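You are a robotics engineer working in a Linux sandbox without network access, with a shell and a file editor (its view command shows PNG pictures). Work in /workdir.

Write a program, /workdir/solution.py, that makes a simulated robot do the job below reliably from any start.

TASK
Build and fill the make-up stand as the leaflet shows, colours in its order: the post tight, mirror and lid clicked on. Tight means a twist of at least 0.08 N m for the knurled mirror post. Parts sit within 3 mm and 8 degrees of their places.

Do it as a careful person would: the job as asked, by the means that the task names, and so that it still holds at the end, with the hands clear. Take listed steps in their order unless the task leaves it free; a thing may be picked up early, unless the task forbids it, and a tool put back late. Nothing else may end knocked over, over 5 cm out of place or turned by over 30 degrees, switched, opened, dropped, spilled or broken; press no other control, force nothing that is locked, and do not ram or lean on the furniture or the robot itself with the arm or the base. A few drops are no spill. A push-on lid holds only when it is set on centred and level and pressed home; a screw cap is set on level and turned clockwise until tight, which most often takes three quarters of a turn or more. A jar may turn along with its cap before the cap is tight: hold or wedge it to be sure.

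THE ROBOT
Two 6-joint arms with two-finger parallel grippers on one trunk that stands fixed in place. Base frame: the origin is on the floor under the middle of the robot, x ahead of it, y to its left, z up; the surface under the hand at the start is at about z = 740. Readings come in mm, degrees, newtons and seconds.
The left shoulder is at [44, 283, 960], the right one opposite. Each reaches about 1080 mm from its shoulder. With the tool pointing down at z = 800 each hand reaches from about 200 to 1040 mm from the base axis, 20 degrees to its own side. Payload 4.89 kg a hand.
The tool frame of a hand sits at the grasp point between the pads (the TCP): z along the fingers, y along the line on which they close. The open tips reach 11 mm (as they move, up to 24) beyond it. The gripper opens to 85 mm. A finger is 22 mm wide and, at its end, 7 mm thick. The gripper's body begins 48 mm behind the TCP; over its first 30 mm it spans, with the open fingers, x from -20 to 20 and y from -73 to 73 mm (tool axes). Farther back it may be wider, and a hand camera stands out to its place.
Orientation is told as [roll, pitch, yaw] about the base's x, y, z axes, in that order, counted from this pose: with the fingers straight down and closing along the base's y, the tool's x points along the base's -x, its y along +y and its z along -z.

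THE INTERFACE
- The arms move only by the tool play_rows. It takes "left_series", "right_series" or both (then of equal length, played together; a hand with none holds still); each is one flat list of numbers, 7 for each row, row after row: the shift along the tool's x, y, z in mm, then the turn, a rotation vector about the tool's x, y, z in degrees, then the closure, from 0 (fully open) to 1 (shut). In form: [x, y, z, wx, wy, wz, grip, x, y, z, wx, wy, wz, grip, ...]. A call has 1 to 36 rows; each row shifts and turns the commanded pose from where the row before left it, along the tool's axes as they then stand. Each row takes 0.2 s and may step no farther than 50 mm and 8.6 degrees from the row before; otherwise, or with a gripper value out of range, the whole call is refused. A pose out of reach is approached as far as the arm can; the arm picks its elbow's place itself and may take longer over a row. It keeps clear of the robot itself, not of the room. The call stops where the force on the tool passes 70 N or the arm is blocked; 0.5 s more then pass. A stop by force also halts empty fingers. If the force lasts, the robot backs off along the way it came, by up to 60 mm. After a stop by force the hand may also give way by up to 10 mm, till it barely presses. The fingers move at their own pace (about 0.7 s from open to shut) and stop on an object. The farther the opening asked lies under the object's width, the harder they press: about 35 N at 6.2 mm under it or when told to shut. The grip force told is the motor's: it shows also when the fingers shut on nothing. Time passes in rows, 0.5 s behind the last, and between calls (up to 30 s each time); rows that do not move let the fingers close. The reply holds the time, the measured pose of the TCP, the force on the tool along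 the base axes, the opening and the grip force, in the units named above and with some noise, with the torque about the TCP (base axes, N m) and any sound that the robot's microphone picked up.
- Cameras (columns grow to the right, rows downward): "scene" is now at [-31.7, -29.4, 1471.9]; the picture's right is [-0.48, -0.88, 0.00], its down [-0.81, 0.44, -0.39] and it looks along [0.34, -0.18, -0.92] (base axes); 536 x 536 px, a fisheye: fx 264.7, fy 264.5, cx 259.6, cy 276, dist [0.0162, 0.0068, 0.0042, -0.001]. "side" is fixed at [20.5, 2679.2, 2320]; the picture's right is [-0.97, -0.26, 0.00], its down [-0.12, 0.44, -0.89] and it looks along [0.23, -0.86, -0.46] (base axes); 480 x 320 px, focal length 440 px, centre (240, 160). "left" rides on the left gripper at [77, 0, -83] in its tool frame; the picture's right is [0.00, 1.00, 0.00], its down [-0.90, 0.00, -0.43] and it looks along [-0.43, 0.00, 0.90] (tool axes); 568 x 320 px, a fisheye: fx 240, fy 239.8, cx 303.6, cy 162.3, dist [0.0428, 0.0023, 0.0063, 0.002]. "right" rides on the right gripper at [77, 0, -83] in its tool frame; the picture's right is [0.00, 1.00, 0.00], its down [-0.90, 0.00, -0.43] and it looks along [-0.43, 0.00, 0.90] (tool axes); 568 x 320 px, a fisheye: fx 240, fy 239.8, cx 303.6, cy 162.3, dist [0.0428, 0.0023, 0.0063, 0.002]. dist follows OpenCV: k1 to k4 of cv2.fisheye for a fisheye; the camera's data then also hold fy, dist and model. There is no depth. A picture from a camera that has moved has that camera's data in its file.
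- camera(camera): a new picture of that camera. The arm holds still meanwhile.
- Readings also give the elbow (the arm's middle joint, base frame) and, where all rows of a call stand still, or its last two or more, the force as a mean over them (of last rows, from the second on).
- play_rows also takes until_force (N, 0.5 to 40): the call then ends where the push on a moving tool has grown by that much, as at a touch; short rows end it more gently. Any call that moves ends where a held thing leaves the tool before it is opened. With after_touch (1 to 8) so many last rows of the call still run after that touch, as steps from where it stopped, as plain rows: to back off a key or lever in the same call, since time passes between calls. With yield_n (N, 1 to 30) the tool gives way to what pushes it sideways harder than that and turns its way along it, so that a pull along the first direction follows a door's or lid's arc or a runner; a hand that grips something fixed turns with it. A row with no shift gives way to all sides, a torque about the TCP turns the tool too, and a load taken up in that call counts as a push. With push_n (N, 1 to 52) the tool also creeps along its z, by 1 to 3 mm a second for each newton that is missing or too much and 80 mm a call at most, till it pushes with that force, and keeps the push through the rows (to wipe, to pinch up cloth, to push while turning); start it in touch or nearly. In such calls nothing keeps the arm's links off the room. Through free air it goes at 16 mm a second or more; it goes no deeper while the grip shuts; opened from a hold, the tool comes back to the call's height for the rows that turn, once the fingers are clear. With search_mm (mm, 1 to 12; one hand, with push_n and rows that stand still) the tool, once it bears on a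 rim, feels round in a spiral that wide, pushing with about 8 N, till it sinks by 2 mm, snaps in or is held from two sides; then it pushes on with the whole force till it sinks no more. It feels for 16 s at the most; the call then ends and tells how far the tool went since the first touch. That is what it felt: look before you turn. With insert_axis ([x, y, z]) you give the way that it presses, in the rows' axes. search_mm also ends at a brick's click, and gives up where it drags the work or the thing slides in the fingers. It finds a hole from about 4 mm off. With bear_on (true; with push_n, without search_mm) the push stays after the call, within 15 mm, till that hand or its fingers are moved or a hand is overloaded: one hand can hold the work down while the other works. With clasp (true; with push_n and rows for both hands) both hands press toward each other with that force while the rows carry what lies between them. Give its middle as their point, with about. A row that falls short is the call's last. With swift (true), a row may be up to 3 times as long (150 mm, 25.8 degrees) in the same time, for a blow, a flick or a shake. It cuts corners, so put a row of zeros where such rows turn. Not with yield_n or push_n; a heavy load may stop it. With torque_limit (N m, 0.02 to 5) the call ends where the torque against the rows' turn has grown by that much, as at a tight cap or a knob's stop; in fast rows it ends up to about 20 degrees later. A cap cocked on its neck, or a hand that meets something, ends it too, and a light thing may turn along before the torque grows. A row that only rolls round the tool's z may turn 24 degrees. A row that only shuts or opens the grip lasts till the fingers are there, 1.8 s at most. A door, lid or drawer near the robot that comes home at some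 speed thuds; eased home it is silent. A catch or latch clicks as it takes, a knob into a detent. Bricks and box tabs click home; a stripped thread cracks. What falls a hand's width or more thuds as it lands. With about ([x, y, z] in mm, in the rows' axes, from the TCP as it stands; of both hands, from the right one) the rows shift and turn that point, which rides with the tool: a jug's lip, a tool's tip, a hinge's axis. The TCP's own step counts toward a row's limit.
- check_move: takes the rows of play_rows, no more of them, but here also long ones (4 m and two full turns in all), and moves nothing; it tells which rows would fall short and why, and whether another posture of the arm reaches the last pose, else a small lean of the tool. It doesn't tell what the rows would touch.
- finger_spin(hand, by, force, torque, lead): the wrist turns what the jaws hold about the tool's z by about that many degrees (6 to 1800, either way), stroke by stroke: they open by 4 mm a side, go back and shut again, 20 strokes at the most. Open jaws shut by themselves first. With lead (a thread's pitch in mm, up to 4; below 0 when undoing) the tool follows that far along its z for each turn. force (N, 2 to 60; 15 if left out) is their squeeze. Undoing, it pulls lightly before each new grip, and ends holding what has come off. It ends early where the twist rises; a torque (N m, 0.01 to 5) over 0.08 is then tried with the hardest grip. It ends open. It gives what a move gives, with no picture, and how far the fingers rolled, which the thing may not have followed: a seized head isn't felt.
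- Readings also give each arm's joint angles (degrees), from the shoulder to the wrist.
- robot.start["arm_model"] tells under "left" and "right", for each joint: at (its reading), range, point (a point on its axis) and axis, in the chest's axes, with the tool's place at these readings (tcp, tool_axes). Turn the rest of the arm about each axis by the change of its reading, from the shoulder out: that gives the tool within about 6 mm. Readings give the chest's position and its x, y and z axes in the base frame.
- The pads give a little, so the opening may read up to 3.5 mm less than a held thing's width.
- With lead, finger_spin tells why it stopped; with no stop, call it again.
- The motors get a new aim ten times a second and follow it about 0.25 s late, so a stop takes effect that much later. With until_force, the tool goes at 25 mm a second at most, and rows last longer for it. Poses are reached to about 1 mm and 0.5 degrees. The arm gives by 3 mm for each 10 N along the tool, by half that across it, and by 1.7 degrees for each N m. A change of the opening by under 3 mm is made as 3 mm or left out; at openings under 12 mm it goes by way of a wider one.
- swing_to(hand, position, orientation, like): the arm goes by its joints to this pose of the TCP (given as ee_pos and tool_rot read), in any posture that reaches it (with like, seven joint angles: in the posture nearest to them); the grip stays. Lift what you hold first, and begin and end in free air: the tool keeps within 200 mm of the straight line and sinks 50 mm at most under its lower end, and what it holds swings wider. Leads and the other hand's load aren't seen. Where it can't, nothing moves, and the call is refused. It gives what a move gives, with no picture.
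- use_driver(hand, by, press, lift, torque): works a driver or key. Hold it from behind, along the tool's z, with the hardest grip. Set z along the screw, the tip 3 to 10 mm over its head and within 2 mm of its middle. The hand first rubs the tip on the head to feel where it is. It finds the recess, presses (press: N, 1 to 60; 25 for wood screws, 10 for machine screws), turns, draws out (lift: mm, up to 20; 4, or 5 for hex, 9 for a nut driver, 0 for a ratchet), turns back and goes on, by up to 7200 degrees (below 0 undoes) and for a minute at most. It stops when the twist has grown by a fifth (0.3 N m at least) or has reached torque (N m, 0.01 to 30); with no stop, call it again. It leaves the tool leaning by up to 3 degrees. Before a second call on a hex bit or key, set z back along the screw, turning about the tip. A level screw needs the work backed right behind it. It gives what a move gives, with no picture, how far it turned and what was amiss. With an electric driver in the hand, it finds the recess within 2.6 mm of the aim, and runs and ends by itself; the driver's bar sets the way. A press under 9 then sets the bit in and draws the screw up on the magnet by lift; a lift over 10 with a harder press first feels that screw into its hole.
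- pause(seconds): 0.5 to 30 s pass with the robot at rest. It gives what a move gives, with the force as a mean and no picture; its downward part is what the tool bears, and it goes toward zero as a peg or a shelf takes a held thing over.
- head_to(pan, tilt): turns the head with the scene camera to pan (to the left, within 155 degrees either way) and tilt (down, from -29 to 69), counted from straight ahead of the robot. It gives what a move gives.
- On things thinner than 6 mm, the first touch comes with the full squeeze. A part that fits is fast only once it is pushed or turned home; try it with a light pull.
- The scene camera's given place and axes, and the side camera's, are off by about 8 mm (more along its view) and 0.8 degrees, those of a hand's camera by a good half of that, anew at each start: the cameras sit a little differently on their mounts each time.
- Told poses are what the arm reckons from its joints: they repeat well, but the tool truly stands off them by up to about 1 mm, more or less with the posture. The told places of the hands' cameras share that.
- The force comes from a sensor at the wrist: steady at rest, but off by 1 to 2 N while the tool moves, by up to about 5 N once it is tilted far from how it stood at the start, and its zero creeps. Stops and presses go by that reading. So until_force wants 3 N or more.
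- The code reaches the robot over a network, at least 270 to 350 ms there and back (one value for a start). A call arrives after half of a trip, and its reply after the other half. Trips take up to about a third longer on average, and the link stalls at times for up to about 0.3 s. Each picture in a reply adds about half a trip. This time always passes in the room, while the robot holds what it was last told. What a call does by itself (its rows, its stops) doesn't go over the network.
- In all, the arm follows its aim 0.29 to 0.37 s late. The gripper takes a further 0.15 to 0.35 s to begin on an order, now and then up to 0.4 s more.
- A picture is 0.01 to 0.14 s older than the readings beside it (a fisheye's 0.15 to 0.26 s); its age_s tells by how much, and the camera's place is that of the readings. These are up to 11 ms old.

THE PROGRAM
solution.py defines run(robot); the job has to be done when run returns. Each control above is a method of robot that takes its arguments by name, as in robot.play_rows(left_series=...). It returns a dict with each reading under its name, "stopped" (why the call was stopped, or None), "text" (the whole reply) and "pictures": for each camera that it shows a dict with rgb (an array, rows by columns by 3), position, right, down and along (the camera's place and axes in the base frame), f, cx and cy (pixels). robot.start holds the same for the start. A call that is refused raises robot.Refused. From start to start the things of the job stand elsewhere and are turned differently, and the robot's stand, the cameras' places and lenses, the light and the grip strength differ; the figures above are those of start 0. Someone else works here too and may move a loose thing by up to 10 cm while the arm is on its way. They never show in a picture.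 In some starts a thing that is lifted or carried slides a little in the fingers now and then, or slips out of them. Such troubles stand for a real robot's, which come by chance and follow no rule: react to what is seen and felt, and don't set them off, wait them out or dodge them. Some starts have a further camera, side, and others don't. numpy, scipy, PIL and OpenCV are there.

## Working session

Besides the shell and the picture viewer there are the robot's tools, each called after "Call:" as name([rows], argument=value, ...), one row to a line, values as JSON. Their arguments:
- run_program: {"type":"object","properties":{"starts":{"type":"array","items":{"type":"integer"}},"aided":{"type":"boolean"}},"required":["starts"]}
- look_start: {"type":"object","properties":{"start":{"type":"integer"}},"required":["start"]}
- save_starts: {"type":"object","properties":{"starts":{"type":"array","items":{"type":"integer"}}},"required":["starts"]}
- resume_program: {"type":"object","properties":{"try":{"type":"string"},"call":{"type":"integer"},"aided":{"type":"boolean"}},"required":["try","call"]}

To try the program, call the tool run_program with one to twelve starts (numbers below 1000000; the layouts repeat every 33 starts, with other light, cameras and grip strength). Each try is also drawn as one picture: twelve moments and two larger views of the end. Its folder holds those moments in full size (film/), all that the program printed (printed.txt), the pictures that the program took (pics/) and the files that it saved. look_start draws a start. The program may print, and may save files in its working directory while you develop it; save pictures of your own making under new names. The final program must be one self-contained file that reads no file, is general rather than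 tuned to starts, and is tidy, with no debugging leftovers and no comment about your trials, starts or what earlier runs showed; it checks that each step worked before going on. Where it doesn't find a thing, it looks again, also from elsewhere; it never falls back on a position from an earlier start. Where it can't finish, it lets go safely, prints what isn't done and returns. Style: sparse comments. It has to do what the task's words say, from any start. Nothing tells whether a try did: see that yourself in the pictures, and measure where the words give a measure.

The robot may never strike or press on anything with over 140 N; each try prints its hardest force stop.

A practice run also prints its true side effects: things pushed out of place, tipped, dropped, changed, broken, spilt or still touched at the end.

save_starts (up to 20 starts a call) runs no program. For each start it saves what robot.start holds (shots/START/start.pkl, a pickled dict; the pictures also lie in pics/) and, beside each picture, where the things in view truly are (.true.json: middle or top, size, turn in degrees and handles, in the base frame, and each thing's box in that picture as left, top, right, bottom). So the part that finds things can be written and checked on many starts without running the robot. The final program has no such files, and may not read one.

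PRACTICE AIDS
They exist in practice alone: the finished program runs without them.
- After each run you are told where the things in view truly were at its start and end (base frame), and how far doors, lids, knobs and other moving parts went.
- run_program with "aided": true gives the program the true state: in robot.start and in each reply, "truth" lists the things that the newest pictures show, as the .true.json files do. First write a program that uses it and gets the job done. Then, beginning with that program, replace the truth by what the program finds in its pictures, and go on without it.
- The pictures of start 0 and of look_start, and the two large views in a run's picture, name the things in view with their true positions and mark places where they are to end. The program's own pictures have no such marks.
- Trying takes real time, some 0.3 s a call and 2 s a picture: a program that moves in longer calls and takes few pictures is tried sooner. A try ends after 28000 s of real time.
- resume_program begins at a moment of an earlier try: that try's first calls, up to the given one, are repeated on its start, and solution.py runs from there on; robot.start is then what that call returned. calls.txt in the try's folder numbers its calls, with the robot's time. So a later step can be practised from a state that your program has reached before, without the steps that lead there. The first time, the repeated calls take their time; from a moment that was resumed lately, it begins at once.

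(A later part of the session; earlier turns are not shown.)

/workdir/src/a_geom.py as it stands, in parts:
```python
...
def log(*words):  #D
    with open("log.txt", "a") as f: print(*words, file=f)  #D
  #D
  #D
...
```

Call:
run_program(starts=[20,31,12])

```text
start 20: the program ran to its end; ended at 619 s after 255 calls; force stops 0; side effects: none; picture: runs/008_start20/film.png
truly, at the start (base frame, mm): bamboo stand base middle [744.0, 124.0, 755.0], turned -95.0 degrees; long divider middle [872.0, 430.0, 763.0], turned -71.0 degrees; short divider middle [816.0, 453.0, 763.0], turned -71.0 degrees; short divider middle [774.0, 439.0, 763.0], turned -71.0 degrees; short divider middle [733.0, 425.0, 763.0], turned -71.0 degrees; black brush cup middle [602.0, 205.0, 783.0], turned -1.0 degrees; teal cotton pot middle [938.0, 169.0, 768.0], turned 6.0 degrees; red lipstick middle [628.0, -223.0, 776.0], turned -157.0 degrees; red nail polish middle [881.0, -44.0, 776.0], turned 130.0 degrees; orange lipstick middle [603.0, 148.0, 776.0], turned -104.0 degrees; orange nail polish middle [668.0, -277.0, 776.0], turned -82.0 degrees; pink lipstick middle [763.0, -225.0, 776.0], turned -148.0 degrees; pink nail polish middle [861.0, -314.0, 776.0], turned -93.0 degrees; purple lipstick middle [871.0, 10.0, 776.0], turned -80.0 degrees; purple nail polish middle [613.0, 58.0, 776.0], turned 46.0 degrees; knurled mirror post middle [587.0, 373.0, 751.0], turned 163.0 degrees
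truly, at the end (base frame, mm): bamboo stand base middle [744.0, 126.0, 755.0], turned -96.0 degrees; long divider middle [714.0, 129.0, 769.0], turned -95.0 degrees; short divider middle [714.0, 129.0, 769.0], turned -5.0 degrees; short divider middle [717.0, 165.0, 769.0], turned -6.0 degrees; short divider middle [711.0, 94.0, 769.0], turned -6.0 degrees; black brush cup middle [794.0, 230.0, 796.0], turned -4.0 degrees; teal cotton pot middle [938.0, 169.0, 768.0], turned 6.0 degrees; red lipstick middle [628.0, -223.0, 776.0], turned -157.0 degrees; red nail polish middle [881.0, -44.0, 776.0], turned 130.0 degrees; orange lipstick middle [603.0, 148.0, 776.0], turned -104.0 degrees; orange nail polish middle [668.0, -277.0, 776.0], turned -82.0 degrees; pink lipstick middle [763.0, -225.0, 776.0], turned -148.0 degrees; pink nail polish middle [861.0, -314.0, 776.0], turned -93.0 degrees; purple lipstick middle [871.0, 10.0, 776.0], turned -80.0 degrees; purple nail polish middle [613.0, 58.0, 776.0], turned 46.0 degrees; knurled mirror post middle [793.0, 121.0, 791.0], turned 167.0 degrees
Not done: the cup is not in its place

start 31: the program ran to its end; ended at 233 s after 90 calls; force stops 0; side effects: mstand long is still touched; picture: runs/008_start31/film.png
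truly, at the start (base frame, mm): bamboo stand base middle [744.0, 66.0, 755.0], turned 7.0 degrees; long divider middle [909.0, 330.0, 763.0], turned -87.0 degrees; short divider middle [862.0, 368.0, 763.0], turned -87.0 degrees; short divider middle [817.0, 366.0, 763.0], turned -87.0 degrees; short divider middle [774.0, 363.0, 763.0], turned -87.0 degrees; black brush cup middle [752.0, 465.0, 783.0], turned -17.0 degrees; teal cotton pot middle [965.0, 104.0, 768.0], turned 1.0 degrees; red lipstick middle [696.0, -386.0, 776.0], turned -4.0 degrees; red nail polish middle [948.0, -7.0, 776.0], turned -64.0 degrees; orange lipstick middle [605.0, 220.0, 776.0], turned -83.0 degrees; orange nail polish middle [824.0, -71.0, 776.0], turned 144.0 degrees; pink lipstick middle [657.0, -238.0, 776.0], turned -153.0 degrees; pink nail polish middle [695.0, -304.0, 776.0], turned -180.0 degrees; purple lipstick middle [791.0, -190.0, 776.0], turned 94.0 degrees; purple nail polish middle [680.0, -115.0, 776.0], turned -135.0 degrees; knurled mirror post middle [671.0, 260.0, 752.0], turned 163.0 degrees
truly, at the end (base frame, mm): bamboo stand base middle [760.0, 64.0, 755.0], turned 7.0 degrees; long divider middle [754.0, 36.0, 835.0], turned -172.0 degrees; short divider middle [815.0, 365.0, 763.0], turned -87.0 degrees; short divider middle [772.0, 363.0, 763.0], turned -87.0 degrees; black brush cup middle [752.0, 465.0, 783.0], turned -17.0 degrees; teal cotton pot middle [965.0, 104.0, 768.0], turned 1.0 degrees; red lipstick middle [696.0, -386.0, 776.0], turned -4.0 degrees; red nail polish middle [948.0, -7.0, 776.0], turned -64.0 degrees; orange lipstick middle [605.0, 220.0, 776.0], turned -83.0 degrees; orange nail polish middle [824.0, -71.0, 776.0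], turned 144.0 degrees; pink lipstick middle [657.0, -238.0, 776.0], turned -153.0 degrees; pink nail polish middle [695.0, -304.0, 776.0], turned -180.0 degrees; purple lipstick middle [791.0, -190.0, 776.0], turned 94.0 degrees; purple nail polish middle [680.0, -115.0, 776.0], turned -135.0 degrees; knurled mirror post middle [671.0, 260.0, 752.0], turned 163.0 degrees; round stand mirror middle [815.0, 270.0, 802.0], turned 3.0 degrees
Not done: the long divider is not in its place

start 12: the program ran to its end; ended at 1031 s after 447 calls; force stops 0; side effects: none; picture: runs/008_start12/film.png
truly, at the start (base frame, mm): bamboo stand base middle [784.0, 40.0, 755.0], turned -87.0 degrees; long divider middle [905.0, 285.0, 763.0], turned -90.0 degrees; short divider middle [860.0, 325.0, 763.0], turned -90.0 degrees; short divider middle [815.0, 325.0, 763.0], turned -90.0 degrees; short divider middle [772.0, 325.0, 763.0], turned -90.0 degrees; black brush cup middle [641.0, 101.0, 783.0], turned -115.0 degrees; teal cotton pot middle [936.0, -68.0, 768.0], turned -66.0 degrees; red lipstick middle [617.0, -189.0, 776.0], turned -103.0 degrees; red nail polish middle [769.0, -300.0, 776.0], turned -86.0 degrees; orange lipstick middle [878.0, -421.0, 776.0], turned 179.0 degrees; orange nail polish middle [745.0, -202.0, 776.0], turned 12.0 degrees; pink lipstick middle [1025.0, -305.0, 776.0], turned -109.0 degrees; pink nail polish middle [615.0, -28.0, 776.0], turned -109.0 degrees; purple lipstick middle [656.0, -303.0, 776.0], turned 86.0 degrees; purple nail polish middle [870.0, -372.0, 776.0], turned -48.0 degrees; knurled mirror post middle [803.0, 472.0, 751.0], turned 84.0 degrees
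truly, at the end (base frame, mm): bamboo stand base middle [779.0, 45.0, 755.0], turned -89.0 degrees; long divider middle [749.0, 44.0, 769.0], turned -89.0 degrees; short divider middle [749.0, 44.0, 769.0], turned -179.0 degrees; short divider middle [749.0, 80.0, 769.0], turned -179.0 degrees; short divider middle [750.0, 8.0, 769.0], turned -179.0 degrees; black brush cup middle [816.0, 153.0, 796.0], turned -148.0 degrees; teal cotton pot middle [821.0, -62.0, 781.0], turned -59.0 degrees; red lipstick middle [729.0, 98.0, 790.0], turned -83.0 degrees; red nail polish middle [766.0, 98.0, 790.0], turned -75.0 degrees; orange lipstick middle [730.0, 61.0, 790.0], turned -119.0 degrees; orange nail polish middle [767.0, 63.0, 790.0], turned 3.0 degrees; pink lipstick middle [731.0, 25.0, 790.0], turned -48.0 degrees; pink nail polish middle [767.0, 26.0, 790.0], turned -100.0 degrees; purple lipstick middle [716.0, -67.0, 790.0], turned 132.0 degrees; purple nail polish middle [769.0, -8.0, 790.0], turned 19.0 degrees; knurled mirror post middle [829.0, 46.0, 791.0], turned -64.0 degrees
Not done: the purple lipstick is not in its place
```

```bash
cd /workdir; grep -v "^locate" runs/008_start20/log.txt | cut -c1-330 | head -190
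```

```text
  look 0 left 5.4 [ 599.7  330.4 1019.8]
  look 1 left 9.6 [ 620.3   59.9 1019.7]
  look 2 left 15.2 [789.3 150.7 979. ]
  look 3 left 23.9 [829.5 400.1 979.6]
  look 4 right 31.9 [ 600.4 -329.6 1019.8]
  look 5 right 36.0 [ 620.1  -59.2 1020.3]
  look 6 right 41.7 [ 790.2 -149.2  979.7]
  look 7 right 50.4 [ 830.4 -399.7  979.7]
leaflet 0.17327130692345757 [1073.  -60.  743.] -85 0.9044792121925755
leaflet polish ('red', 'orange', 'pink', 'purple') [0.46 0.71]
leaflet lipstick ('red', 'orange', 'pink', 'purple') [0.23 0.61]
site base 1.1 (array([0., 0.]), 0) []
pick long divider left 2.5 tilt 0 yaw -71 [870.41 430.47 784.17]
  look 8 left 73.0 [870.3 431.1 819.6]
  watch rack 0.61 [ 0.06 -0.32 -0.  ]
  gripped 4.1 [ 0.67  0.05 -0.03] [ 0.8  0.1 -0.2]
  lifted 4.1 [ 0.8 -0.1 -0.3]
place long divider left 1.0 yaw -95 [713.29 127.12 788.2 ]
  look 9 left 87.9 [713.3 127.8 820.5]
  watch base 0.76 [-0.14 -0.56  0.  ]
  in hand 0.71 [ 0.   -1.26  0.03] [0.02 0.03 0.05]
  look 10 left 91.4 [714.6 127.2 811.3]
  watch base 0.77 [0.14 0.05 0.  ]
  in hand 0.73 [-0.26 -0.95  0.01] [ 0.01 -0.01  0.05]
  settle [-0.54 -0.53 -0.59] [-0.08  0.1  -0.17]
  settle [0.36 0.07 0.51] [-0.08  0.1  -0.17]
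  settle [ 0.36 -0.13 -0.49] [-0.08  0.1  -0.17]
   left 99.0 [713.9 127.  805.4] [ 0.2 -0.4 -0.8] 4.1 []
  lowered [  0.2   -0.37 -17.19] left 17.2
   left 107.2 [714.4 128.8 790.2] [ 0.6 -0.6  1.2] 4.1 ['the left tool went since the first touch: [-0.3, 1.5, -10.6]', 'stopped in row 2 (left hand): it sank and bears again, or is held from two sides; the commanded pose is now the measured one']
  searched [ 2.04 -0.02 -1.99] left 2.0
  look 11 left 112.4 [714.9 129.2 834.7]
  watch base 0.56 [-0.19  1.5   0.  ]
  seated long divider 0.4 [-0.21  0.    0.24] 0.5
pick first short divider left 3.5 tilt 0 yaw -71 [820.73 436.05 786.17]
  look 12 left 118.5 [821.6 435.6 821.1]
  watch rack 0.63 [-0.5   0.23  0.  ]
  gripped 4.1 [-0.81  0.83  0.07] [ 0.1 -0.4  0.3]
  lifted 4.1 [ 0.7  0.4 -0.5]
place first short divider left 1.7 yaw -5 [731.79 125.83 790.1 ]
  look 13 left 132.7 [732.  125.7 833.7]
  watch base 0.61 [ 1.04 -0.07  0.  ]
  in hand 0.59 [-0.05 -0.4  -0.05] [ 0.01 -0.08 -0.04]
  look 14 left 136.3 [733.1 125.8 824.7]
  watch base 0.56 [ 0.33 -0.19  0.  ]
  in hand 0.55 [-0.04 -0.08 -0.06] [ 0.   -0.1  -0.05]
  settle [ 0.04 -0.1   0.64] [0.13 0.29 0.1 ]
   left 141.6 [733.2 125.6 808.2] [ 0.3 -0.3  1.1] 4.1 []
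  lowered [ -0.04  -0.09 -18.16] left 18.2
   left 146.3 [732.5 126.7 792.2] [ 0.6 -0.1  1.8] 4.1 ['the left tool went since the first touch: [-0.6, 1.2, -15.8]', 'stopped in row 2 (left hand): it sank and bears again, or is held from two sides; the commanded pose is now the measured one']
  searched [ 0.73  0.94 -2.16] left 2.2
  look 15 left 151.0 [732.5 126.8 836.4]
  watch base 0.56 [-0.41  0.75  0.  ]
  seated first short divider 0.23 [-0.23  0.03 -0.02] 0.1
pick second short divider left 3.5 tilt 0 yaw -71 [777.79 421.39 786.17]
  look 16 left 158.0 [777.9 422.  820.8]
  watch rack 0.58 [ 0.42 -0.36  0.  ]
  gripped 4.1 [0.48 0.36 0.47] [ 0.7 -0.5  0.6]
  lifted 4.1 [ 0.8 -1.1 -1. ]
place second short divider left 1.7 yaw -5 [734.59 162.38 789.7 ]
  look 17 left 171.7 [734.8 162.9 834.1]
  watch base 0.6 [-0.01 -0.86  0.  ]
  in hand 0.51 [ 0.03 -0.12  0.01] [ 0.    0.02 -0.03]
  look 18 left 175.4 [734.5 161.7 825. ]
  watch base 0.6 [0.1  0.23 0.  ]
  in hand 0.54 [-0.08 -0.03 -0.04] [ 0.   -0.02 -0.03]
  settle [-0.93 -0.22 -0.04] [-0.09  0.13  0.26]
  settle [ 0.17  0.08 -0.34] [-0.08  0.23  0.26]
   left 184.3 [734.5 162.3 791.8] [ 1.1 -0.5  1.4] 4.1 []
  lowered [ 0.12  0.51 -2.14] left 2.1
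  look 19 left 189.2 [734.1 162.1 836.2]
  watch base 0.54 [-0.22  0.06  0.  ]
  seated second short divider 0.3 [0.65 0.37 0.24] 0.2
pick third short divider left 3.5 tilt 0 yaw -71 [725.71 440.74 786.17]
  look 20 left 195.4 [725.2 440.1 821.4]
  watch rack 0.48 [-0.16  0.19 -0.  ]
  gripped 4.1 [ 0.08 -0.37  0.17] [ 1.3 -0.2  0. ]
  lifted 4.1 [ 0.  -1.   0.3]
place third short divider left 1.6 yaw -5 [692.79  93.12 790.  ]
  look 21 left 209.3 [692.6  92.1 834.1]
  watch base 0.57 [1.34 1.17 0.  ]
  in hand 0.47 [ 0.01 -0.09  0.01] [0.01 0.02 0.02]
  look 22 left 213.0 [693.8  93.7 824.5]
  watch base 0.54 [ 0.13 -0.09  0.  ]
  in hand 0.44 [-0.01 -0.31  0.01] [-0.    0.01  0.12]
  settle [ 0.47  1.03 -0.09] [-0.09  0.1  -0.16]
  settle [-0.23 -0.37  0.11] [-0.09  0.1  -0.16]
  settle [-0.23 -0.27  0.01] [-0.09  0.1  -0.16]
   left 221.7 [693.5  94.2 808.7] [ 0.9 -0.9  0.8] 4.1 []
  lowered [  0.51  -0.68 -18.69] left 18.7
   left 224.9 [693.3  94.  793.2] [ 0.5 -0.6  1.2] 4.1 ['the left tool went since the first touch: [-0.3, -0.1, -15.2]', 'stopped in row 2 (left hand): it sank and bears again, or is held from two sides; the commanded pose is now the measured one']
  searched [ 0.7  -0.9  -3.19] left 3.2
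  look 23 left 229.6 [693.2  94.1 837.7]
  watch base 0.53 [-0.11  0.26  0.  ]
  seated third short divider 0.32 [ 0.19 -0.37  0.11] 0.1
pick post left 10.1 tilt 49 yaw 91 [585.12 395.34 767.21]
  look 24 left 237.0 [585.6 395.7 803.3]
  watch post 0.57 [ 0.61  0.42 -0.  ]
  gripped 16.8 [-0.44 -0.5  -0.19] [0.4 0.1 0.7]
  lifted 16.8 [ 0.3 -0.5 -0.8]
place post left 4.3 yaw 15 [623.18 355.49 797.71]
  look 25 left 252.3 [623.7 355.7 811.4]
  in hand 0.49 [-0.16  0.2   0.02] [ 0.12 -0.16 -0.15]
  settle [-0.58 -0.53  0.21] [-0.18 -0.09  0.14]
  settle [ 0.22 -0.13  0.41] [-0.18 -0.09  0.14]
   left 258.0 [623.  355.2 798.2] [-0.4 -0.9  0.3] 16.8 []
  lowered [-0.36 -0.03 -0.49] left 0.6
pick post left 1.4 tilt 0 yaw 0 [640.   360.   796.26]
  look 26 left 266.2 [640.  360.  852.7]
  watch post 0.57 [ 1.11  0.65 -0.  ]
  gripped 16.8 [-0.49  0.15 -0.14] [ 0.8 -0.5  0.9]
  lifted 16.8 [ 0.7 -0.8 -1. ]
place post left 0.7 yaw -5 [795.35 121.76 808.4 ]
  look 27 left 280.5 [795.2 121.7 834.4]
  watch base 0.49 [-1.6  -0.61  0.  ]
  in hand 0.6 [-0.64  0.06 -0.11] [-0.13 -0.38 -0.  ]
  look 28 left 284.2 [793.2 121.9 824.9]
  watch base 0.49 [-0.14 -0.05  0.  ]
  in hand 0.49 [-0.24 -0.25 -0.17] [-0.15  0.38  0.  ]
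  settle [-0.58 -0.36 -0.17] [-0.07 -0.27 -0.01]
  settle [-0.48 -0.36  0.03] [-0.07 -0.27 -0.01]
  settle [0.62 0.44 0.23] [-0.07 -0.27 -0.01]
   left 292.6 [793.7 121.8 814.4] [ 1.  -0.3  0.8] 16.8 []
  lowered [-0.31  0.07 -6.17] left 6.2
   left 343.4 [794.5 121.2 812.2] [ 0.7 -0.2 -0.4] 25.7 ['fingers rolled: 720.0', 'strokes: 6']
time_s: 343.4
left_ee_pos: [794.5, 121.2, 812.2]
left_tool_rot: [-0.4, -0.8, -4.4]
left_force: [0.7, -0.2, -0.4]
left_mean force: [0.79, -0.41, -0.32]
left_ft_torque: [0.05, 0.1, 0.01]
left_width: 25.7
left_gripper_force: 0.0
left_joint angles: [12.3, 50.6, 0.0, 66.3, 117.7, 89.7, 7.9]
left_elbow: [378.8, 343.2, 1229.8]
right_ee_pos: [450.4, -519.9, 1049.6]
right_tool_rot: [-0.1, -0.1, 0.1]
right_force: [-0.4, -0.5, 0.4]
right_mean force: [-0.31, -0.21, 0.63]
right_ft_torque: [0.07, -0.03, 0.0]
right_width: 29.9
right_gripper_force: 0.0
right_joint angles: [-33.7, -14.2, 0.0, 116.0, 102.0, 90.1, -33.9]
right_elbow: [-23.0, -356.0, 1372.1]
chest position: [-0.1, 0.1, 960.1]
chest axes: [[1.0, 0.0, 0.0], [0.0, 1.0, 0.0], [0.0, 0.0, 1.0]]
head pan, tilt: [25.7, 30.6]
fingers rolled: 720.0
strokes: 6
   left 388.6 [794.7 120.6 810.8] [ 0.8 -0.7  0. ] 25.7 ['fingers rolled: 361.0', 'strokes: 6', 'stopped: the twist at the wrist rose to the torque asked for']
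time_s: 388.6
left_ee_pos: [794.7, 120.6, 810.8]
left_tool_rot: [-0.2, -1.3, -11.1]
left_force: [0.8, -0.7, 0.0]
left_mean force: [1.12, -0.63, 0.04]
left_ft_torque: [0.09, 0.15, 0.01]
left_width: 25.7
left_gripper_force: 0.2
left_joint angles: [12.4, 50.5, 0.0, 66.7, 118.5, 89.8, 1.3]
left_elbow: [378.8, 343.2, 1229.8]
right_ee_pos: [450.4, -520.0, 1049.6]
right_tool_rot: [-0.1, -0.1, 0.1]
right_force: [-0.4, -0.3, 0.8]
right_mean force: [-0.29, -0.25, 0.58]
right_ft_torque: [0.04, -0.04, 0.0]
right_width: 29.9
right_gripper_force: 0.0
right_joint angles: [-33.7, -14.2, 0.0, 116.0, 102.0, 90.1, -33.9]
right_elbow: [-23.0, -356.0, 1372.1]
chest position: [-0.1, 0.1, 960.1]
chest axes: [[1.0, 0.0, 0.0], [0.0, 1.0, 0.0], [0.0, 0.0, 1.0]]
head pan, tilt: [25.7, 30.6]
fingers rolled: 361.0
strokes: 6
stopped: the twist at the wrist rose to the torque asked for
   left 401.8 [794.5 120.6 811. ] [ 0.2 -0.7  0.3] 25.7 ['fingers rolled: 0.0', 'strokes: 2', 'stopped: the twist at the wrist rose to the torque asked for']
time_s: 401.8
left_ee_pos: [794.5, 120.6, 811.0]
left_tool_rot: [-0.2, -1.3, -21.1]
left_force: [0.2, -0.7, 0.3]
left_mean force: [0.4, -0.58, 0.27]
left_ft_torque: [0.11, 0.07, -0.01]
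left_width: 25.7
left_gripper_force: 0.0
left_joint angles: [12.3, 50.5, 0.0, 66.8, 118.5, 89.6, -8.7]
left_elbow: [378.8, 343.2, 1229.8]
right_ee_pos: [450.4, -520.0, 1049.6]
right_tool_rot: [-0.1, -0.1, 0.1]
right_force: [-0.3, -0.2, 0.4]
right_mean force: [-0.32, -0.21, 0.59]
```

View /workdir/runs/008_start12/film.png

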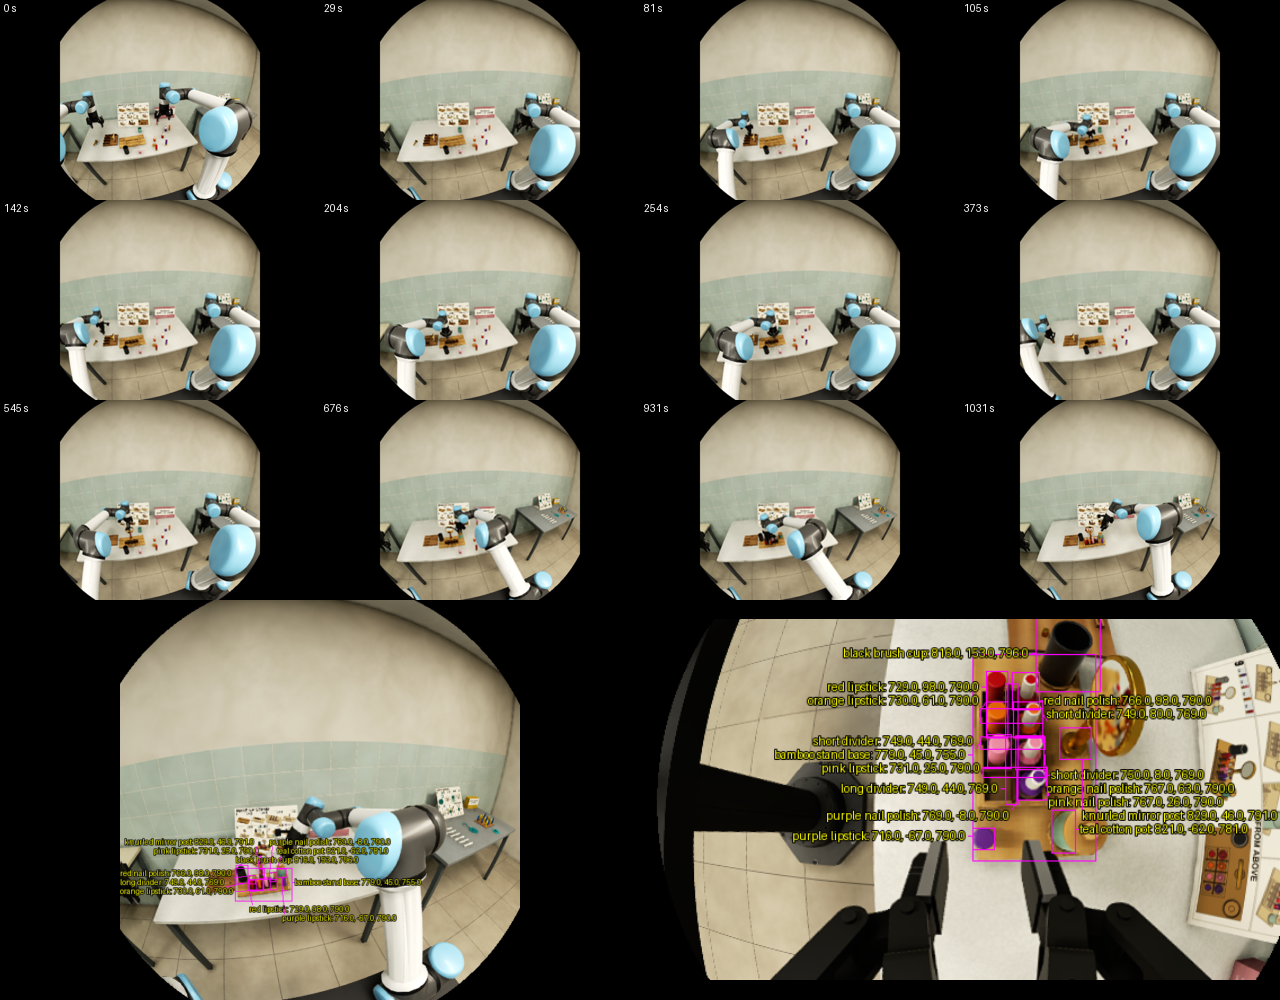

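```bash
cd /workdir; cat > lg.sh <<'EOF'
#!/bin/bash
# lg.sh run from to : compact log
grep -vE "^(left_|right_|chest|head pan|time_s|fingers rolled|strokes|stopped: )" runs/$1/log.txt | sed "s/; the commanded pose is now the measured one//; s/the left tool went since the first touch/went/; s/the right tool went since the first touch/went/; s/stopped in row [0-9]* (\(left\|right\) hand): //; s/it sank and bears again, or is held from two sides/SANK/; s/  */ /g" | awk -v a="$2" -v b="$3" 'BEGIN{on=(a=="")} !on&&$0~a{on=1} on&&b!=""&&$0~b&&n>0{exit} on{print;n++}' | grep -v "${4:-^ settle}" | cut -c1-250
EOF
chmod +x lg.sh; ./lg.sh 008_start20 "pick mirror" | head -70; echo; ./lg.sh 008_start31 "site" | head -60
```

```text
pick mirror left 1.7 tilt 0 yaw 19 [798.76 346.83 851.3 ]
 look 30 left 411.0 [797.7 347.1 894.2]
 watch rack 0.74 [-0.65 0.1 -0. ]
 gripped 12.1 [ 0.77 0.56 -0.7 ] [ 0.9 -0.9 1. ]
 lifted 12.1 [ 0.4 -0.3 -1. ]
place mirror left 1.2 yaw 84 [792.1 120.24 918. ]
 look 31 left 424.3 [792.1 120.6 943.5]
 watch base 0.58 [-0.48 1.36 -0. ]
 in hand 0.38 [0.13 0.05 0.02] [-0.02 0.1 -0.06]
 look 32 left 428.0 [792.3 122.7 934.3]
 watch base 0.59 [ 0.1 -0.18 -0. ]
 in hand 0.37 [0.01 0.08 0. ] [-0. 0.01 -0.01]
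 left 434.0 [792. 121.5 934.3] [1.5 0.3 1. ] 12.1 []
 lowered [ -0.07 -0.2 -16.3 ] left 16.3
 left 441.2 [794.4 120.1 921.2] [-1.5 -1.2 1.2] 12.1 ['went: [2.9, -1.0, -13.0]', 'heard: snap', 'SANK']
 searched [ 1.09 -2.72 -3.2 ] left 3.2
 look 33 left 445.9 [794.6 120.2 965.8]
 watch base 0.6 [ 0.22 -0.14 -0. ]
 seated mirror 0.69 [-0.2 1.13 0.42] 0.6
pick cup left 1.6 tilt 0 yaw -40 [601.08 205.14 817.35]
 look 34 left 454.3 [601.4 205.5 860.6]
 watch cup 0.75 [ 0.58 0.16 -0. ]
 gripped 47.3 [-0.44 0.77 0.25] [0.5 0. 2.9]
 lifted 47.3 [ 0.8 -0.7 -0.7]
place cup left 0.8 yaw -50 [792.68 230.19 829.1 ]
 left 467.8 [793.5 229.1 861. ] [ 0.4 -1.2 4. ] 38.4 ['the held thing left the tool']
LOST the cup slipped out of the fingers
 look 35 left 471.7 [778.2 228.7 929.6]
 look 36 left 476.9 [789.5 214.2 929.2]
 look 37 left 484.6 [789.9 243.5 929.3]
locate cup [0.53, 0.48, 0.47, 0.46] [0.05, 0.14, 0.22, 0.04] [793. 267. 769.]
 look 38 left 491.0 [ 599.6 329.2 1019. ]
 look 39 left 495.1 [ 620.3 59.1 1018.6]
 look 40 left 500.7 [790.1 149.2 978.3]
 look 41 left 509.3 [829.9 399.1 979.1]
 look 42 right 517.3 [ 599.5 -329.3 1019.4]
 look 43 right 521.5 [ 619.6 -59. 1018.8]
 look 44 right 527.1 [ 788.9 -148.7 978.7]
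 look 45 right 535.8 [ 829.9 -398.2 979.4]
locate cup [0.41, 0.39, 0.39, 0.38] [0.21, 0.15, 0.36, 0.29] [980. 762. 761.]
pick cup left 6.5 tilt 45 yaw 35 [923.05 718.77 785.55]
 look 46 left 548.3 [924. 716.9 835.3]
 watch cup 0.02 [-0.76 2.49 -0. ]
locate cup [0.37, 0.36, 0.35, 0.34] [0.03, 0.03, 0.13, 0.19] [913. 722. 740.]
 look 47 left 553.0 [897.6 727.6 929.9]
 look 48 left 558.2 [905.3 712. 929.4]
 look 49 left 565.9 [894.1 735.4 929.3]
locate cup [0.19, 0.17, 0.15, 0.12] [0.04, 0.03, 0.03] [1002. 752. 740.]
 look 50 left 571.6 [ 600. 329.4 1019. ]
 look 51 left 577.5 [ 620.9 58.8 1017.9]
 look 52 left 583.1 [790.6 149.8 977.6]
 look 53 left 591.8 [830. 399.2 978.1]
 look 54 right 599.6 [ 599.5 -329. 1019.1]
 look 55 right 603.6 [ 619.2 -59. 1018.3]
 look 56 right 609.2 [ 789.2 -148.6 978.9]
 look 57 right 617.9 [ 829.8 -398.4 979.2]
locate cup [0.35, 0.34, 0.32, 0.32] [0.17, 0.27, 0.53, 0.14] [793. 230. 825.]
TROUBLE the cup is not where it was
TROUBLE the cup can't be taken
TROUBLE the cup can't be taken
TROUBLE the cup can't be taken
TROUBLE the cup can't be taken

site base 2.7 (array([0., 0.]), 0) []
pick long divider left 2.4 tilt 0 yaw 93 [908.22 332.12 784.17]
 look 8 left 75.2 [908. 332.2 819.5]
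 watch rack 0.49 [-0.93 -0. 0. ]
 gripped 4.1 [-0.2 0.28 -0.73] [ 0. 0.2 -0.2]
 lifted 4.1 [ 0. 0.3 -0.6]
place long divider left 1.0 yaw 7 [747.37 37.93 788.9 ]
 look 9 left 90.4 [747.2 38.2 821.2]
 watch base 0.85 [-0.29 1.17 0. ]
 in hand 0.58 [0.01 1.55 0.04] [-0.36 0.04 0.08]
 look 10 left 93.9 [747.5 38.3 813. ]
 watch base 0.83 [ 0.23 -0.24 0. ]
 in hand 0.62 [0.01 1.34 0.05] [-0.33 0.02 0.09]
 left 103.0 [748.3 38.2 798.8] [ 0.4 -0.1 0.8] 4.1 []
 lowered [-0.85 0.51 -9.84] left 9.8
 left 120.7 [745.5 40.2 798.8] [-0.4 -2.2 9.3] 4.1 ['went: [-2.8, 1.9, 0.1]']
 searched [ 1.69 2.83 -9.86] left 9.8
TROUBLE the long divider does not go in
place long divider left 0.8 yaw 7 [747.53 37.53 788.96]
 look 11 left 124.9 [746.5 38.8 816.3]
 watch base 0.75 [4.26 1.27 0. ]
 in hand 0.47 [0. 0.54 0.02] [-0.19 0.06 0.3 ]
 look 12 left 128.7 [750.7 40. 807.8]
 watch base 0.81 [ 0.06 -0.22 0. ]
 in hand 0.55 [0.01 0.08 0.03] [-0.18 0.08 0.29]
 left 137.6 [751.6 38.1 798.7] [-0.4 -0.1 0.7] 4.1 []
 lowered [ 0.4 -0.45 -9.71] left 9.7
 left 155.3 [749.8 38.1 798.6] [4.2 4. 7.2] 4.4 ['went: [-1.7, -0.1, 0.1]']
 searched [ 2.18 -0.22 -9.61] left 9.6
TROUBLE the long divider does not go in
place long divider left 0.8 yaw 7 [751.96 38.52 788.99]
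 look 13 left 159.6 [749.7 36.9 817.2]
 watch base 0.76 [3.46 0.11 0. ]
 in hand 0.52 [0. 0.24 0.03] [-0.16 0.04 0. ]
 look 14 left 163.4 [753.1 37.2 807.9]
 watch base 0.8 [-0.09 0.27 0. ]
 in hand 0.52 [0.01 0.12 0.03] [-0.08 0.06 0. ]
 left 172.4 [754.8 37.9 798.4] [ 0.1 -0.1 0.6] 4.1 []
 lowered [ 0.7 -0.89 -9.37] left 9.4
 left 190.1 [752.2 37.5 798.6] [-0.9 -2.8 8.4] 4.1 ['went: [-2.9, -0.3, 0.1]']
 searched [ 3.33 -0.95 -9.58] left 9.6
TROUBLE the long divider does not go in
place long divider left 0.8 yaw 7 [755.41 38.78 789.02]
short left [755.41 38.78 821.02] [754.5 40.4 816.1] None
TROUBLE the left arm fell short
place long divider left 0.8 yaw 7 [755.41 38.78 789.02]
 look 15 left 197.7 [755.3 39.6 821.4]
 watch base 0.73 [ 3.19 -2.15 0. ]
 in hand 0.52 [0.01 0.12 0.02] [-0.04 0.08 -0.01]
 look 16 left 201.4 [758.3 38.1 811.9]
 watch base 0.83 [0.1 0.1 0. ]
 in hand 0.55 [ 0.01 -0.07 0.03] [-0.04 0.07 0. ]
 left 210.4 [758.3 36.6 798.2] [-0.5 0. 1.3] 4.1 []
 lowered [ 0.38 -0.25 -9.15] left 9.2
 left 228.0 [756. 34.4 798.6] [ 4.8 -1.1 8.2] 4.1 ['went: [-2.4, -2.1, 0.3]']
 searched [ 2.95 -2.14 -9.54] left 9.6
TROUBLE the long divider does not go in
place long divider left 0.8 yaw 7 [758.69 36.8 789.05]
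short left [758.69 36.8 821.05] [756.8 37.7 816.1] None
TROUBLE the left arm fell short
```

```bash
cd /workdir; ./lg.sh 008_start12 "site" "" "^ settle\|^ look\|^ lifted" | cut -c1-170 | head -230
```

```text
site base 1.5 (array([0., 0.]), 0) []
pick long divider left 2.5 tilt 0 yaw -90 [904.91 283.33 784.17]
 watch rack 0.55 [-0.07 0.45 0. ]
 gripped 4.1 [ 0.02 -0.05 -0.33] [1.1 0.1 0.4]
place long divider left 0.9 yaw -87 [753.86 38.23 788.5 ]
 watch base 0.74 [ 0.49 -1.3 0. ]
 in hand 0.86 [-0.18 -0.71 -0.01] [0.01 0.03 0.07]
 watch base 0.7 [0.09 0.19 0. ]
 in hand 0.85 [-0.13 -0.42 -0.01] [0.01 0.05 0.06]
 left 101.8 [755.3 37. 806.2] [-0.2 -0.1 1.1] 4.1 []
 lowered [ -0.25 0.44 -17.71] left 17.7
 left 105.1 [755.4 37.7 798.5] [ 0.3 -0.1 1.4] 4.1 ['went: [0.0, 0.9, -7.4]', 'SANK']
 searched [ 0.45 0.58 -10.01] left 10.0
TROUBLE the long divider does not go in
place long divider left 0.9 yaw -87 [754.85 37.21 788.49]
 watch base 0.75 [ 0.09 -0.09 0. ]
 in hand 0.85 [0.2 0.04 0.07] [ 0. -0.01 -0.04]
 watch base 0.67 [-0.14 0.01 0. ]
 in hand 0.77 [ 0.37 -0.23 0.06] [ 0. -0.06 -0.05]
 left 118.0 [755.5 35.9 799.2] [ 0.3 -0.8 0.6] 4.1 []
 lowered [ -0.92 0.41 -10.64] left 10.6
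 left 127.9 [753. 40.2 790.3] [-0.1 -0.6 1.5] 4.1 ['went: [-2.9, 4.0, -8.5]', 'SANK']
 searched [ 3.49 -1.89 -1.74] left 1.7
 watch base 0.59 [-1.94 2.08 -0. ]
 seated long divider 0.43 [-0.48 -0.04 0.29] 0.7
pick first short divider left 3.5 tilt 0 yaw 90 [859.75 341.7 786.17]
 watch rack 0.6 [-1.21 0.08 0. ]
 gripped 4.1 [-0.22 -0.63 -0.03] [ 0.1 -0.4 0.1]
place first short divider left 1.7 yaw 3 [770.63 40.09 790.2 ]
 watch base 0.6 [1.03 0.55 0. ]
 in hand 0.66 [-0.06 -0.72 -0.03] [ 0.01 -0.01 -0. ]
 watch base 0.61 [ 0.11 -0.19 0. ]
 in hand 0.71 [-0.12 -0.9 -0.05] [ 0.01 -0.06 -0.03]
 left 169.2 [771.9 40.9 808.4] [ 0. -0.2 1. ] 4.1 []
 lowered [ -0.24 -0.52 -18.25] left 18.3
 left 176.5 [769.8 41. 792.3] [-0.2 -0.5 1.7] 4.1 ['went: [-2.0, 0.1, -15.8]', 'SANK']
 searched [ 1.83 -0.32 -2.15] left 2.2
 watch base 0.58 [-0.84 0.01 0. ]
 seated first short divider 0.24 [-0.2 -0.3 0.04] 0.4
pick second short divider left 3.5 tilt 0 yaw 90 [813.57 341.77 786.17]
 watch rack 0.58 [ 0.29 -0.24 -0. ]
 gripped 4.1 [-0.27 -0.44 0.57] [ 0.1 -0.4 0.2]
place second short divider left 1.7 yaw 3 [769.17 76.51 789.6 ]
 watch base 0.63 [-0.14 -0.64 0. ]
 in hand 0.62 [-0.02 -0.75 -0. ] [ 0.01 -0. -0.02]
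 watch base 0.62 [0.06 0.28 0. ]
 in hand 0.61 [-0.02 -0.54 -0.01] [ 0.01 -0.01 -0.01]
 left 217.0 [769.3 76.8 807.5] [0.6 0.1 0.8] 4.1 []
 lowered [ -0.35 0.13 -17.91] left 17.9
 left 223.2 [767.4 76.6 791.7] [-0.5 0.2 1.7] 4.1 ['went: [-1.7, -0.1, -15.9]', 'SANK']
 searched [ 1.56 0.03 -2.1 ] left 2.1
 watch base 0.58 [ 0.13 -0.1 0. ]
 seated second short divider 0.35 [0.27 0.19 0.14] 0.3
pick third short divider left 3.5 tilt 0 yaw 90 [770.86 341.51 786.17]
 watch rack 0.5 [ 0.41 0.16 -0. ]
 gripped 4.1 [ 0.48 -0.75 0.37] [ 0.1 -0.1 0.1]
place third short divider left 1.8 yaw 3 [772.07 4.04 789.8 ]
 watch base 0.58 [0.02 1.49 0. ]
 in hand 0.54 [-0.02 -0.66 -0. ] [ 0.01 -0.02 -0.02]
 watch base 0.57 [ 0. -0.06 0. ]
 in hand 0.56 [ 0.04 -0.92 0.04] [ 0.01 -0. -0.05]
 left 263.6 [771.8 6.4 809.2] [ 0.3 -1.6 -0.3] 4.1 []
 lowered [ 0.3 0.03 -19.36] left 19.4
 left 281.5 [770.4 7.6 807.9] [ 5.5 -0.2 7. ] 4.1 ['went: [-2.1, 1.1, -0.1]']
 searched [ 1.64 1.3 -18.06] left 18.1
TROUBLE the third short divider does not go in
place third short divider left 1.6 yaw 3 [772.1 6.39 789.84]
short left [772.1 6.39 833.84] [769.6 6.4 828.8] None
TROUBLE the left arm fell short
place third short divider left 1.6 yaw 3 [772.1 6.39 789.84]
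 watch base 0.55 [-2.11 1.95 0. ]
 in hand 0.56 [-0.07 0.19 -0.03] [-0. -0.04 0.05]
 watch base 0.54 [-0. -0.12 0. ]
 in hand 0.57 [-0.13 -0.04 -0.06] [ 0. -0.07 0.03]
 left 296.9 [768.8 8.5 823.2] [ 0.4 -0.2 1.6] 4.1 []
 lowered [ -0.08 -0.12 -33.42] left 33.4
 left 303.1 [768. 10.8 808.4] [ 0. -0.1 0.5] 4.1 ['went: [-0.7, 2.2, -14.9]', 'SANK']
 searched [ 0.66 2.19 -18.62] left 18.6
TROUBLE the third short divider does not go in
place third short divider left 1.6 yaw 1 [768.67 8.63 789.78]
 watch base 0.6 [-0.38 -0.24 0. ]
 in hand 0.6 [-0.11 0.13 -0.06] [-0. -0.07 0.04]
 watch base 0.57 [0.24 0.2 0. ]
 in hand 0.62 [-0.09 0.2 -0.04] [-0. -0.06 0.05]
 left 316.7 [768.3 8.3 808.3] [-0.1 -0.3 0.8] 4.1 []
 lowered [ 0.27 -0.04 -18.56] left 18.6
 left 323.3 [766.7 7.4 792.4] [-0.3 -0.1 1.3] 4.1 ['went: [-1.5, -0.7, -16.0]', 'SANK']
 searched [ 1.85 -0.91 -2.66] left 2.7
 watch base 0.54 [-1.58 0.22 0. ]
 seated third short divider 0.33 [ 0. -1.28 0.04] 0.0
pick post left 10.2 tilt 49 yaw -24 [782.51 480.28 767.21]
 watch post 0.67 [ 1.16 -0.53 -0. ]
 gripped 16.8 [ 0.04 -0.03 -0.19] [ 1.1 -0.2 0.6]
place post left 4.4 yaw -60 [808.84 464.7 797.42]
 in hand 0.41 [-0.05 -1.08 0.05] [ 0.03 0.39 -0.02]
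 left 355.3 [810. 465. 796.8] [-1.2 -0.1 1.4] 16.8 []
 lowered [-0.72 0.08 0.21] left -0.7
pick post left 1.3 tilt 0 yaw 15 [800. 480. 796.26]
 watch post 0.61 [ 0.65 0.1 -0. ]
 gripped 16.8 [-0.02 1.03 -1.14] [ 0.4 -0.1 0.3]
place post left 0.7 yaw -14 [828.92 45.01 809.4 ]
 watch base 0.53 [-0.71 -0.67 0. ]
 in hand 0.57 [-1.02 -0.91 -0.19] [-0.1 -0.69 -0. ]
 watch base 0.52 [-0.12 -0.02 0. ]
 in hand 0.48 [-0.56 -1.12 -0.18] [ 0. 0.06 -0. ]
 left 391.6 [827.9 45.7 815.2] [0.4 0.1 0.5] 16.8 []
 lowered [-0.12 -0.06 -5.98] left 6.0
 left 443.6 [828.9 45.1 813.9] [ 0. -0.1 -0.1] 25.5 ['fingers rolled: 720.0', 'strokes: 6']
 left 489.0 [829.4 45.2 813.5] [ 0. 0.3 -0.1] 25.5 ['fingers rolled: 360.0', 'strokes: 6', 'stopped: the twist at the wrist rose to the torque asked for']
 left 502.1 [829.2 45.3 813.6] [-0.1 0. 0.1] 25.5 ['fingers rolled: 0.0', 'strokes: 2', 'stopped: the twist at the wrist rose to the torque asked for']
 watch base 0.52 [1.14 0.07 0. ]
 seated post 0.54 [-0.07 -0.05 0.48] 0.8
pick mirror left 1.6 tilt 0 yaw 0 [809.36 228.71 851.3 ]
 watch rack 0.7 [-0.12 -0.3 -0. ]
 gripped 11.9 [ 0.15 -0.12 -0.4 ] [0.2 0.7 0.2]
place mirror left 1.1 yaw -89 [829.21 44.79 917.7 ]
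 watch base 0.58 [ 0.06 -0.57 -0. ]
 in hand 0.56 [-0.08 -0.41 -0.01] [0.37 0. 0.16]
 watch base 0.58 [-0.25 -0.21 -0. ]
 in hand 0.48 [-0.01 -0.49 -0. ] [0.33 0.06 0.2 ]
 left 533.5 [829.3 43.6 931. ] [0.3 0. 1. ] 11.9 []
 lowered [ -0.19 -0.14 -13.3 ] left 13.3
 left 544.7 [829.5 45.9 898.8] [ 1.5 -0.2 1. ] 11.9 ['went: [0.0, 2.4, -32.0]', 'heard: snap', 'SANK']
 searched [ 2.14 -0.08 18.9 ] left -18.9
 watch base 0.56 [ 0.43 0.21 -0. ]
 seated mirror 0.65 [ 0.24 -0.5 0.43] 0.3
pick cup left 1.5 tilt 0 yaw -13 [640.64 99.87 817.35]
 watch cup 0.87 [ 1.23 -0.46 -0. ]
 gripped 46.7 [-0.68 0.26 -0.65] [0.4 0.2 0.2]
place cup left 0.9 yaw -44 [818.61 151.22 830. ]
 watch base 0.68 [-0.2 -1.03 0. ]
 in hand 0.63 [-0.25 -0.85 0.21] [-0.03 -0.23 -0. ]
 watch base 0.65 [-0.1 -0.49 0. ]
 in hand 0.55 [ 1.13 -0.07 -0.23] [0.07 1.97 0.01]
 left 582.5 [818.2 149.2 838.8] [-0.2 -0.2 1.4] 46.7 []
 lowered [ 0.04 -0.26 -9. ] left 9.0
 left 594.4 [817.2 151.6 831.1] [0.5 0.3 1.6] 46.4 ['went: [-1.2, 2.4, -7.6]', 'SANK']
 searched [ 2.68 0.76 -1.39] left 1.3
 watch base 0.63 [0.21 0.31 0. ]
 seated cup 0.68 [-0.07 0.13 1.06] 0.7
pick pot right 3.4 tilt 15 yaw 10 [932.4 -68.58 786.96]
 watch pot 0.47 [ 0.19 1.91 -0. ]
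 gripped 46.4 [2.19 3.32 1.45] [ 0.7 0.7 -0.4]
place pot right 1.7 yaw 16 [816.53 -66.57 797. ]
 watch base 0.48 [-0.06 4.65 -0. ]
 in hand 0.51 [0.14 0.61 0.31] [ 0.1 -0.21 -0.03]
 watch base 0.64 [0.12 3.27 0. ]
 in hand 0.57 [0.11 1.1 0.24] [-0.02 -0.02 -0. ]
 right 635.8 [816.5 -59.6 806.1] [ 1.2 0.7 -0.1] 46.4 []
 lowered [-2.19 0.22 -8.56] left 8.8
 right 641.1 [815.8 -62. 799.1] [0.6 1. 0.4] 46.4 ['went: [-0.7, -2.2, -6.8]', 'SANK']
 searched [ 0.9 -1.89 -2.14] left 1.8
 watch base 0.58 [-0.08 -0.99 0. ]
 seated pot 0.74 [0.84 1.26 0.38] 0.6
pick lid right 1.6 tilt 0 yaw 7 [ 675.74 -182.03 777.22]
 watch lid 0.75 [0.33 0.6 0. ]
 gripped 17.7 [0.04 0.23 0.32] [ 0.2 0.6 -0.2]
place lid right 1.0 yaw 31 [821.12 -59.64 839.27]
 watch base 0.54 [-0.82 -0.69 0. ]
 in hand 0.55 [-0.02 0.99 -0.06] [-0.03 -0.27 -0. ]
 watch base 0.55 [ 0.21 -0.33 0. ]
 in hand 0.58 [-0.19 0.18 -0.14] [ 0.02 -0.39 0. ]
 right 676.5 [819.9 -60.3 841.1] [1. 0.1 1.1] 17.7 []
 lowered [-0.02 -0.33 -1.97] left 2.0
 right 680.7 [820.4 -60.2 837.8] [-1.6 -1.7 22. ] 17.7 ['heard: snap']
 pushed [-0.49 -0.49 1.33]
 watch base 0.56 [0.47 0.15 0. ]
 seated lid 0.67 [ 0.17 -0.04 0.5 ] 0.5
pick red polish right 1.4 tilt 0 yaw 4 [ 768.04 -299.45 810.26]
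 watch red polish 0.55 [ 1.22 0.81 -0. ]
 gripped 15.9 [ 0.27 -0.04 -0.14] [ 0.7 0.7 -0.2]
place red polish right 0.7 yaw 16 [765.62 101.7 822.4 ]
 watch base 0.55 [-0.18 -1.54 -0. ]
 in hand 0.53 [-0.13 0.98 -0.16] [ 0.01 -0.13 0. ]
 watch base 0.53 [ 0.03 0.06 -0. ]
 in hand 0.52 [0.18 1.15 0.03] [ 0. -0.15 -0. ]
 right 719.3 [765.8 99.5 824.7] [0.5 0.5 0.4] 15.9 []
 lowered [ 0.08 0.37 -2.27] left 2.3
 watch base 0.55 [ 0.13 -0.14 0. ]
 seated red polish 0.73 [0.26 0.49 0.04] 0.4
pick orange polish right 2.0 tilt 0 yaw 9 [ 743.3 -201.95 810.26]
 watch orange polish 0.58 [ 0.75 1.35 -0. ]
 gripped 15.9 [-0.1 -0.32 -0.04] [ 0.1 0.4 -0.5]
place orange polish right 1.4 yaw 1 [766.52 64.15 822.3 ]
 watch base 0.58 [ 0.2 0.01 -0. ]
 in hand 0.47 [-0.32 0.51 -0.25] [ 0.03 0.15 -0. ]
 watch base 0.59 [ 0.18 0.1 -0. ]
 in hand 0.51 [-0.26 0.58 -0.29] [ 0.06 0.23 -0. ]
 right 759.4 [767.1 63.7 824.3] [1.2 0.7 0.3] 15.9 []
 lowered [-0.46 0.02 -2.29] left 2.3
 watch base 0.58 [-0.05 -0.03 -0. ]
 seated orange polish 0.72 [0.18 0.55 0.61] 0.2
pick pink polish right 2.1 tilt 0 yaw 23 [614.37 -27.41 810.26]
 watch pink polish 0.58 [-0.01 0.97 -0. ]
 gripped 15.9 [ 0.6 0.28 -0.14] [ 0.4 0.2 -0.2]
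place pink polish right 1.4 yaw 31 [766.82 27.93 822.4 ]
 watch base 0.59 [-0.6 0.96 0. ]
 in hand 0.52 [-0.38 1.24 -0.09] [ 0.22 -0.58 0. ]
 watch base 0.58 [-0.14 0.04 0. ]
 in hand 0.5 [-0.23 1.18 -0. ] [ 0.23 -0.56 0. ]
 right 798.4 [766.2 27.7 824.7] [1. 0.6 0.5] 15.9 []
 lowered [ 0.34 0.09 -2.3 ] left 2.3
 watch base 0.61 [ 0.06 -0.11 0. ]
 seated pink polish 0.75 [ 0.71 -0.24 0.51] 0.2
pick purple polish right 1.6 tilt 0 yaw -8 [ 868.28 -370.86 810.26]
 watch purple polish 0.52 [ 1.54 0.65 -0. ]
 gripped 15.9 [ 0.19 -0.22 0.26] [ 0. 0.8 -0.9]
place purple polish right 1.1 yaw 61 [767.23 -7.04 822. ]
 watch base 0.56 [-0.67 0.55 -0. ]
 in hand 0.53 [-0.21 1.1 0.09] [-0.08 -0.73 -0. ]
 watch base 0.57 [-0.2 -0.26 -0. ]
 in hand 0.52 [0.24 1.3 0.27] [-0.07 -0.63 -0. ]
 right 835.9 [768.3 -7.2 824.7] [ 0.1 -0.2 0.6] 15.9 []
 lowered [-0.25 -0.54 -2.44] left 2.4
 watch base 0.53 [0.22 0.31 0. ]
 seated purple polish 0.71 [-0.58 0.82 0.35] 0.1
pick red lipstick left 1.4 tilt 0 yaw -34 [ 616.04 -188.14 806.11]
 watch red lipstick 0.62 [ 0.55 -2.01 -0. ]
 gripped 20.9 [-0.41 -0.76 -1.99] [ 0. 0.3 -0.4]
place red lipstick left 0.7 yaw -14 [729.26 100.96 820.1 ]
 watch base 0.6 [ 2.41 -5.14 0. ]
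 in hand 0.4 [-0.77 -0.52 -0.21] [ 0.08 -0.64 -0. ]
 watch base 0.6 [-0.02 -0.17 0. ]
 in hand 0.42 [-0.86 -0.54 -0.26] [ 0.03 -0.56 -0. ]
 left 882.5 [730.9 96.8 821.9] [0.4 0. 1. ] 20.9 []
 lowered [ 0.35 0.12 -2.04] left 2.0
 watch base 0.59 [-0.14 0.08 0. ]
 seated red lipstick 0.62 [ 0.8 1.07 -0.12] 2.2
pick orange lipstick right 2.4 tilt 0 yaw -17 [ 875.83 -420.63 806.11]
 watch orange lipstick 0.63 [ 2.96 0.36 -0. ]
```

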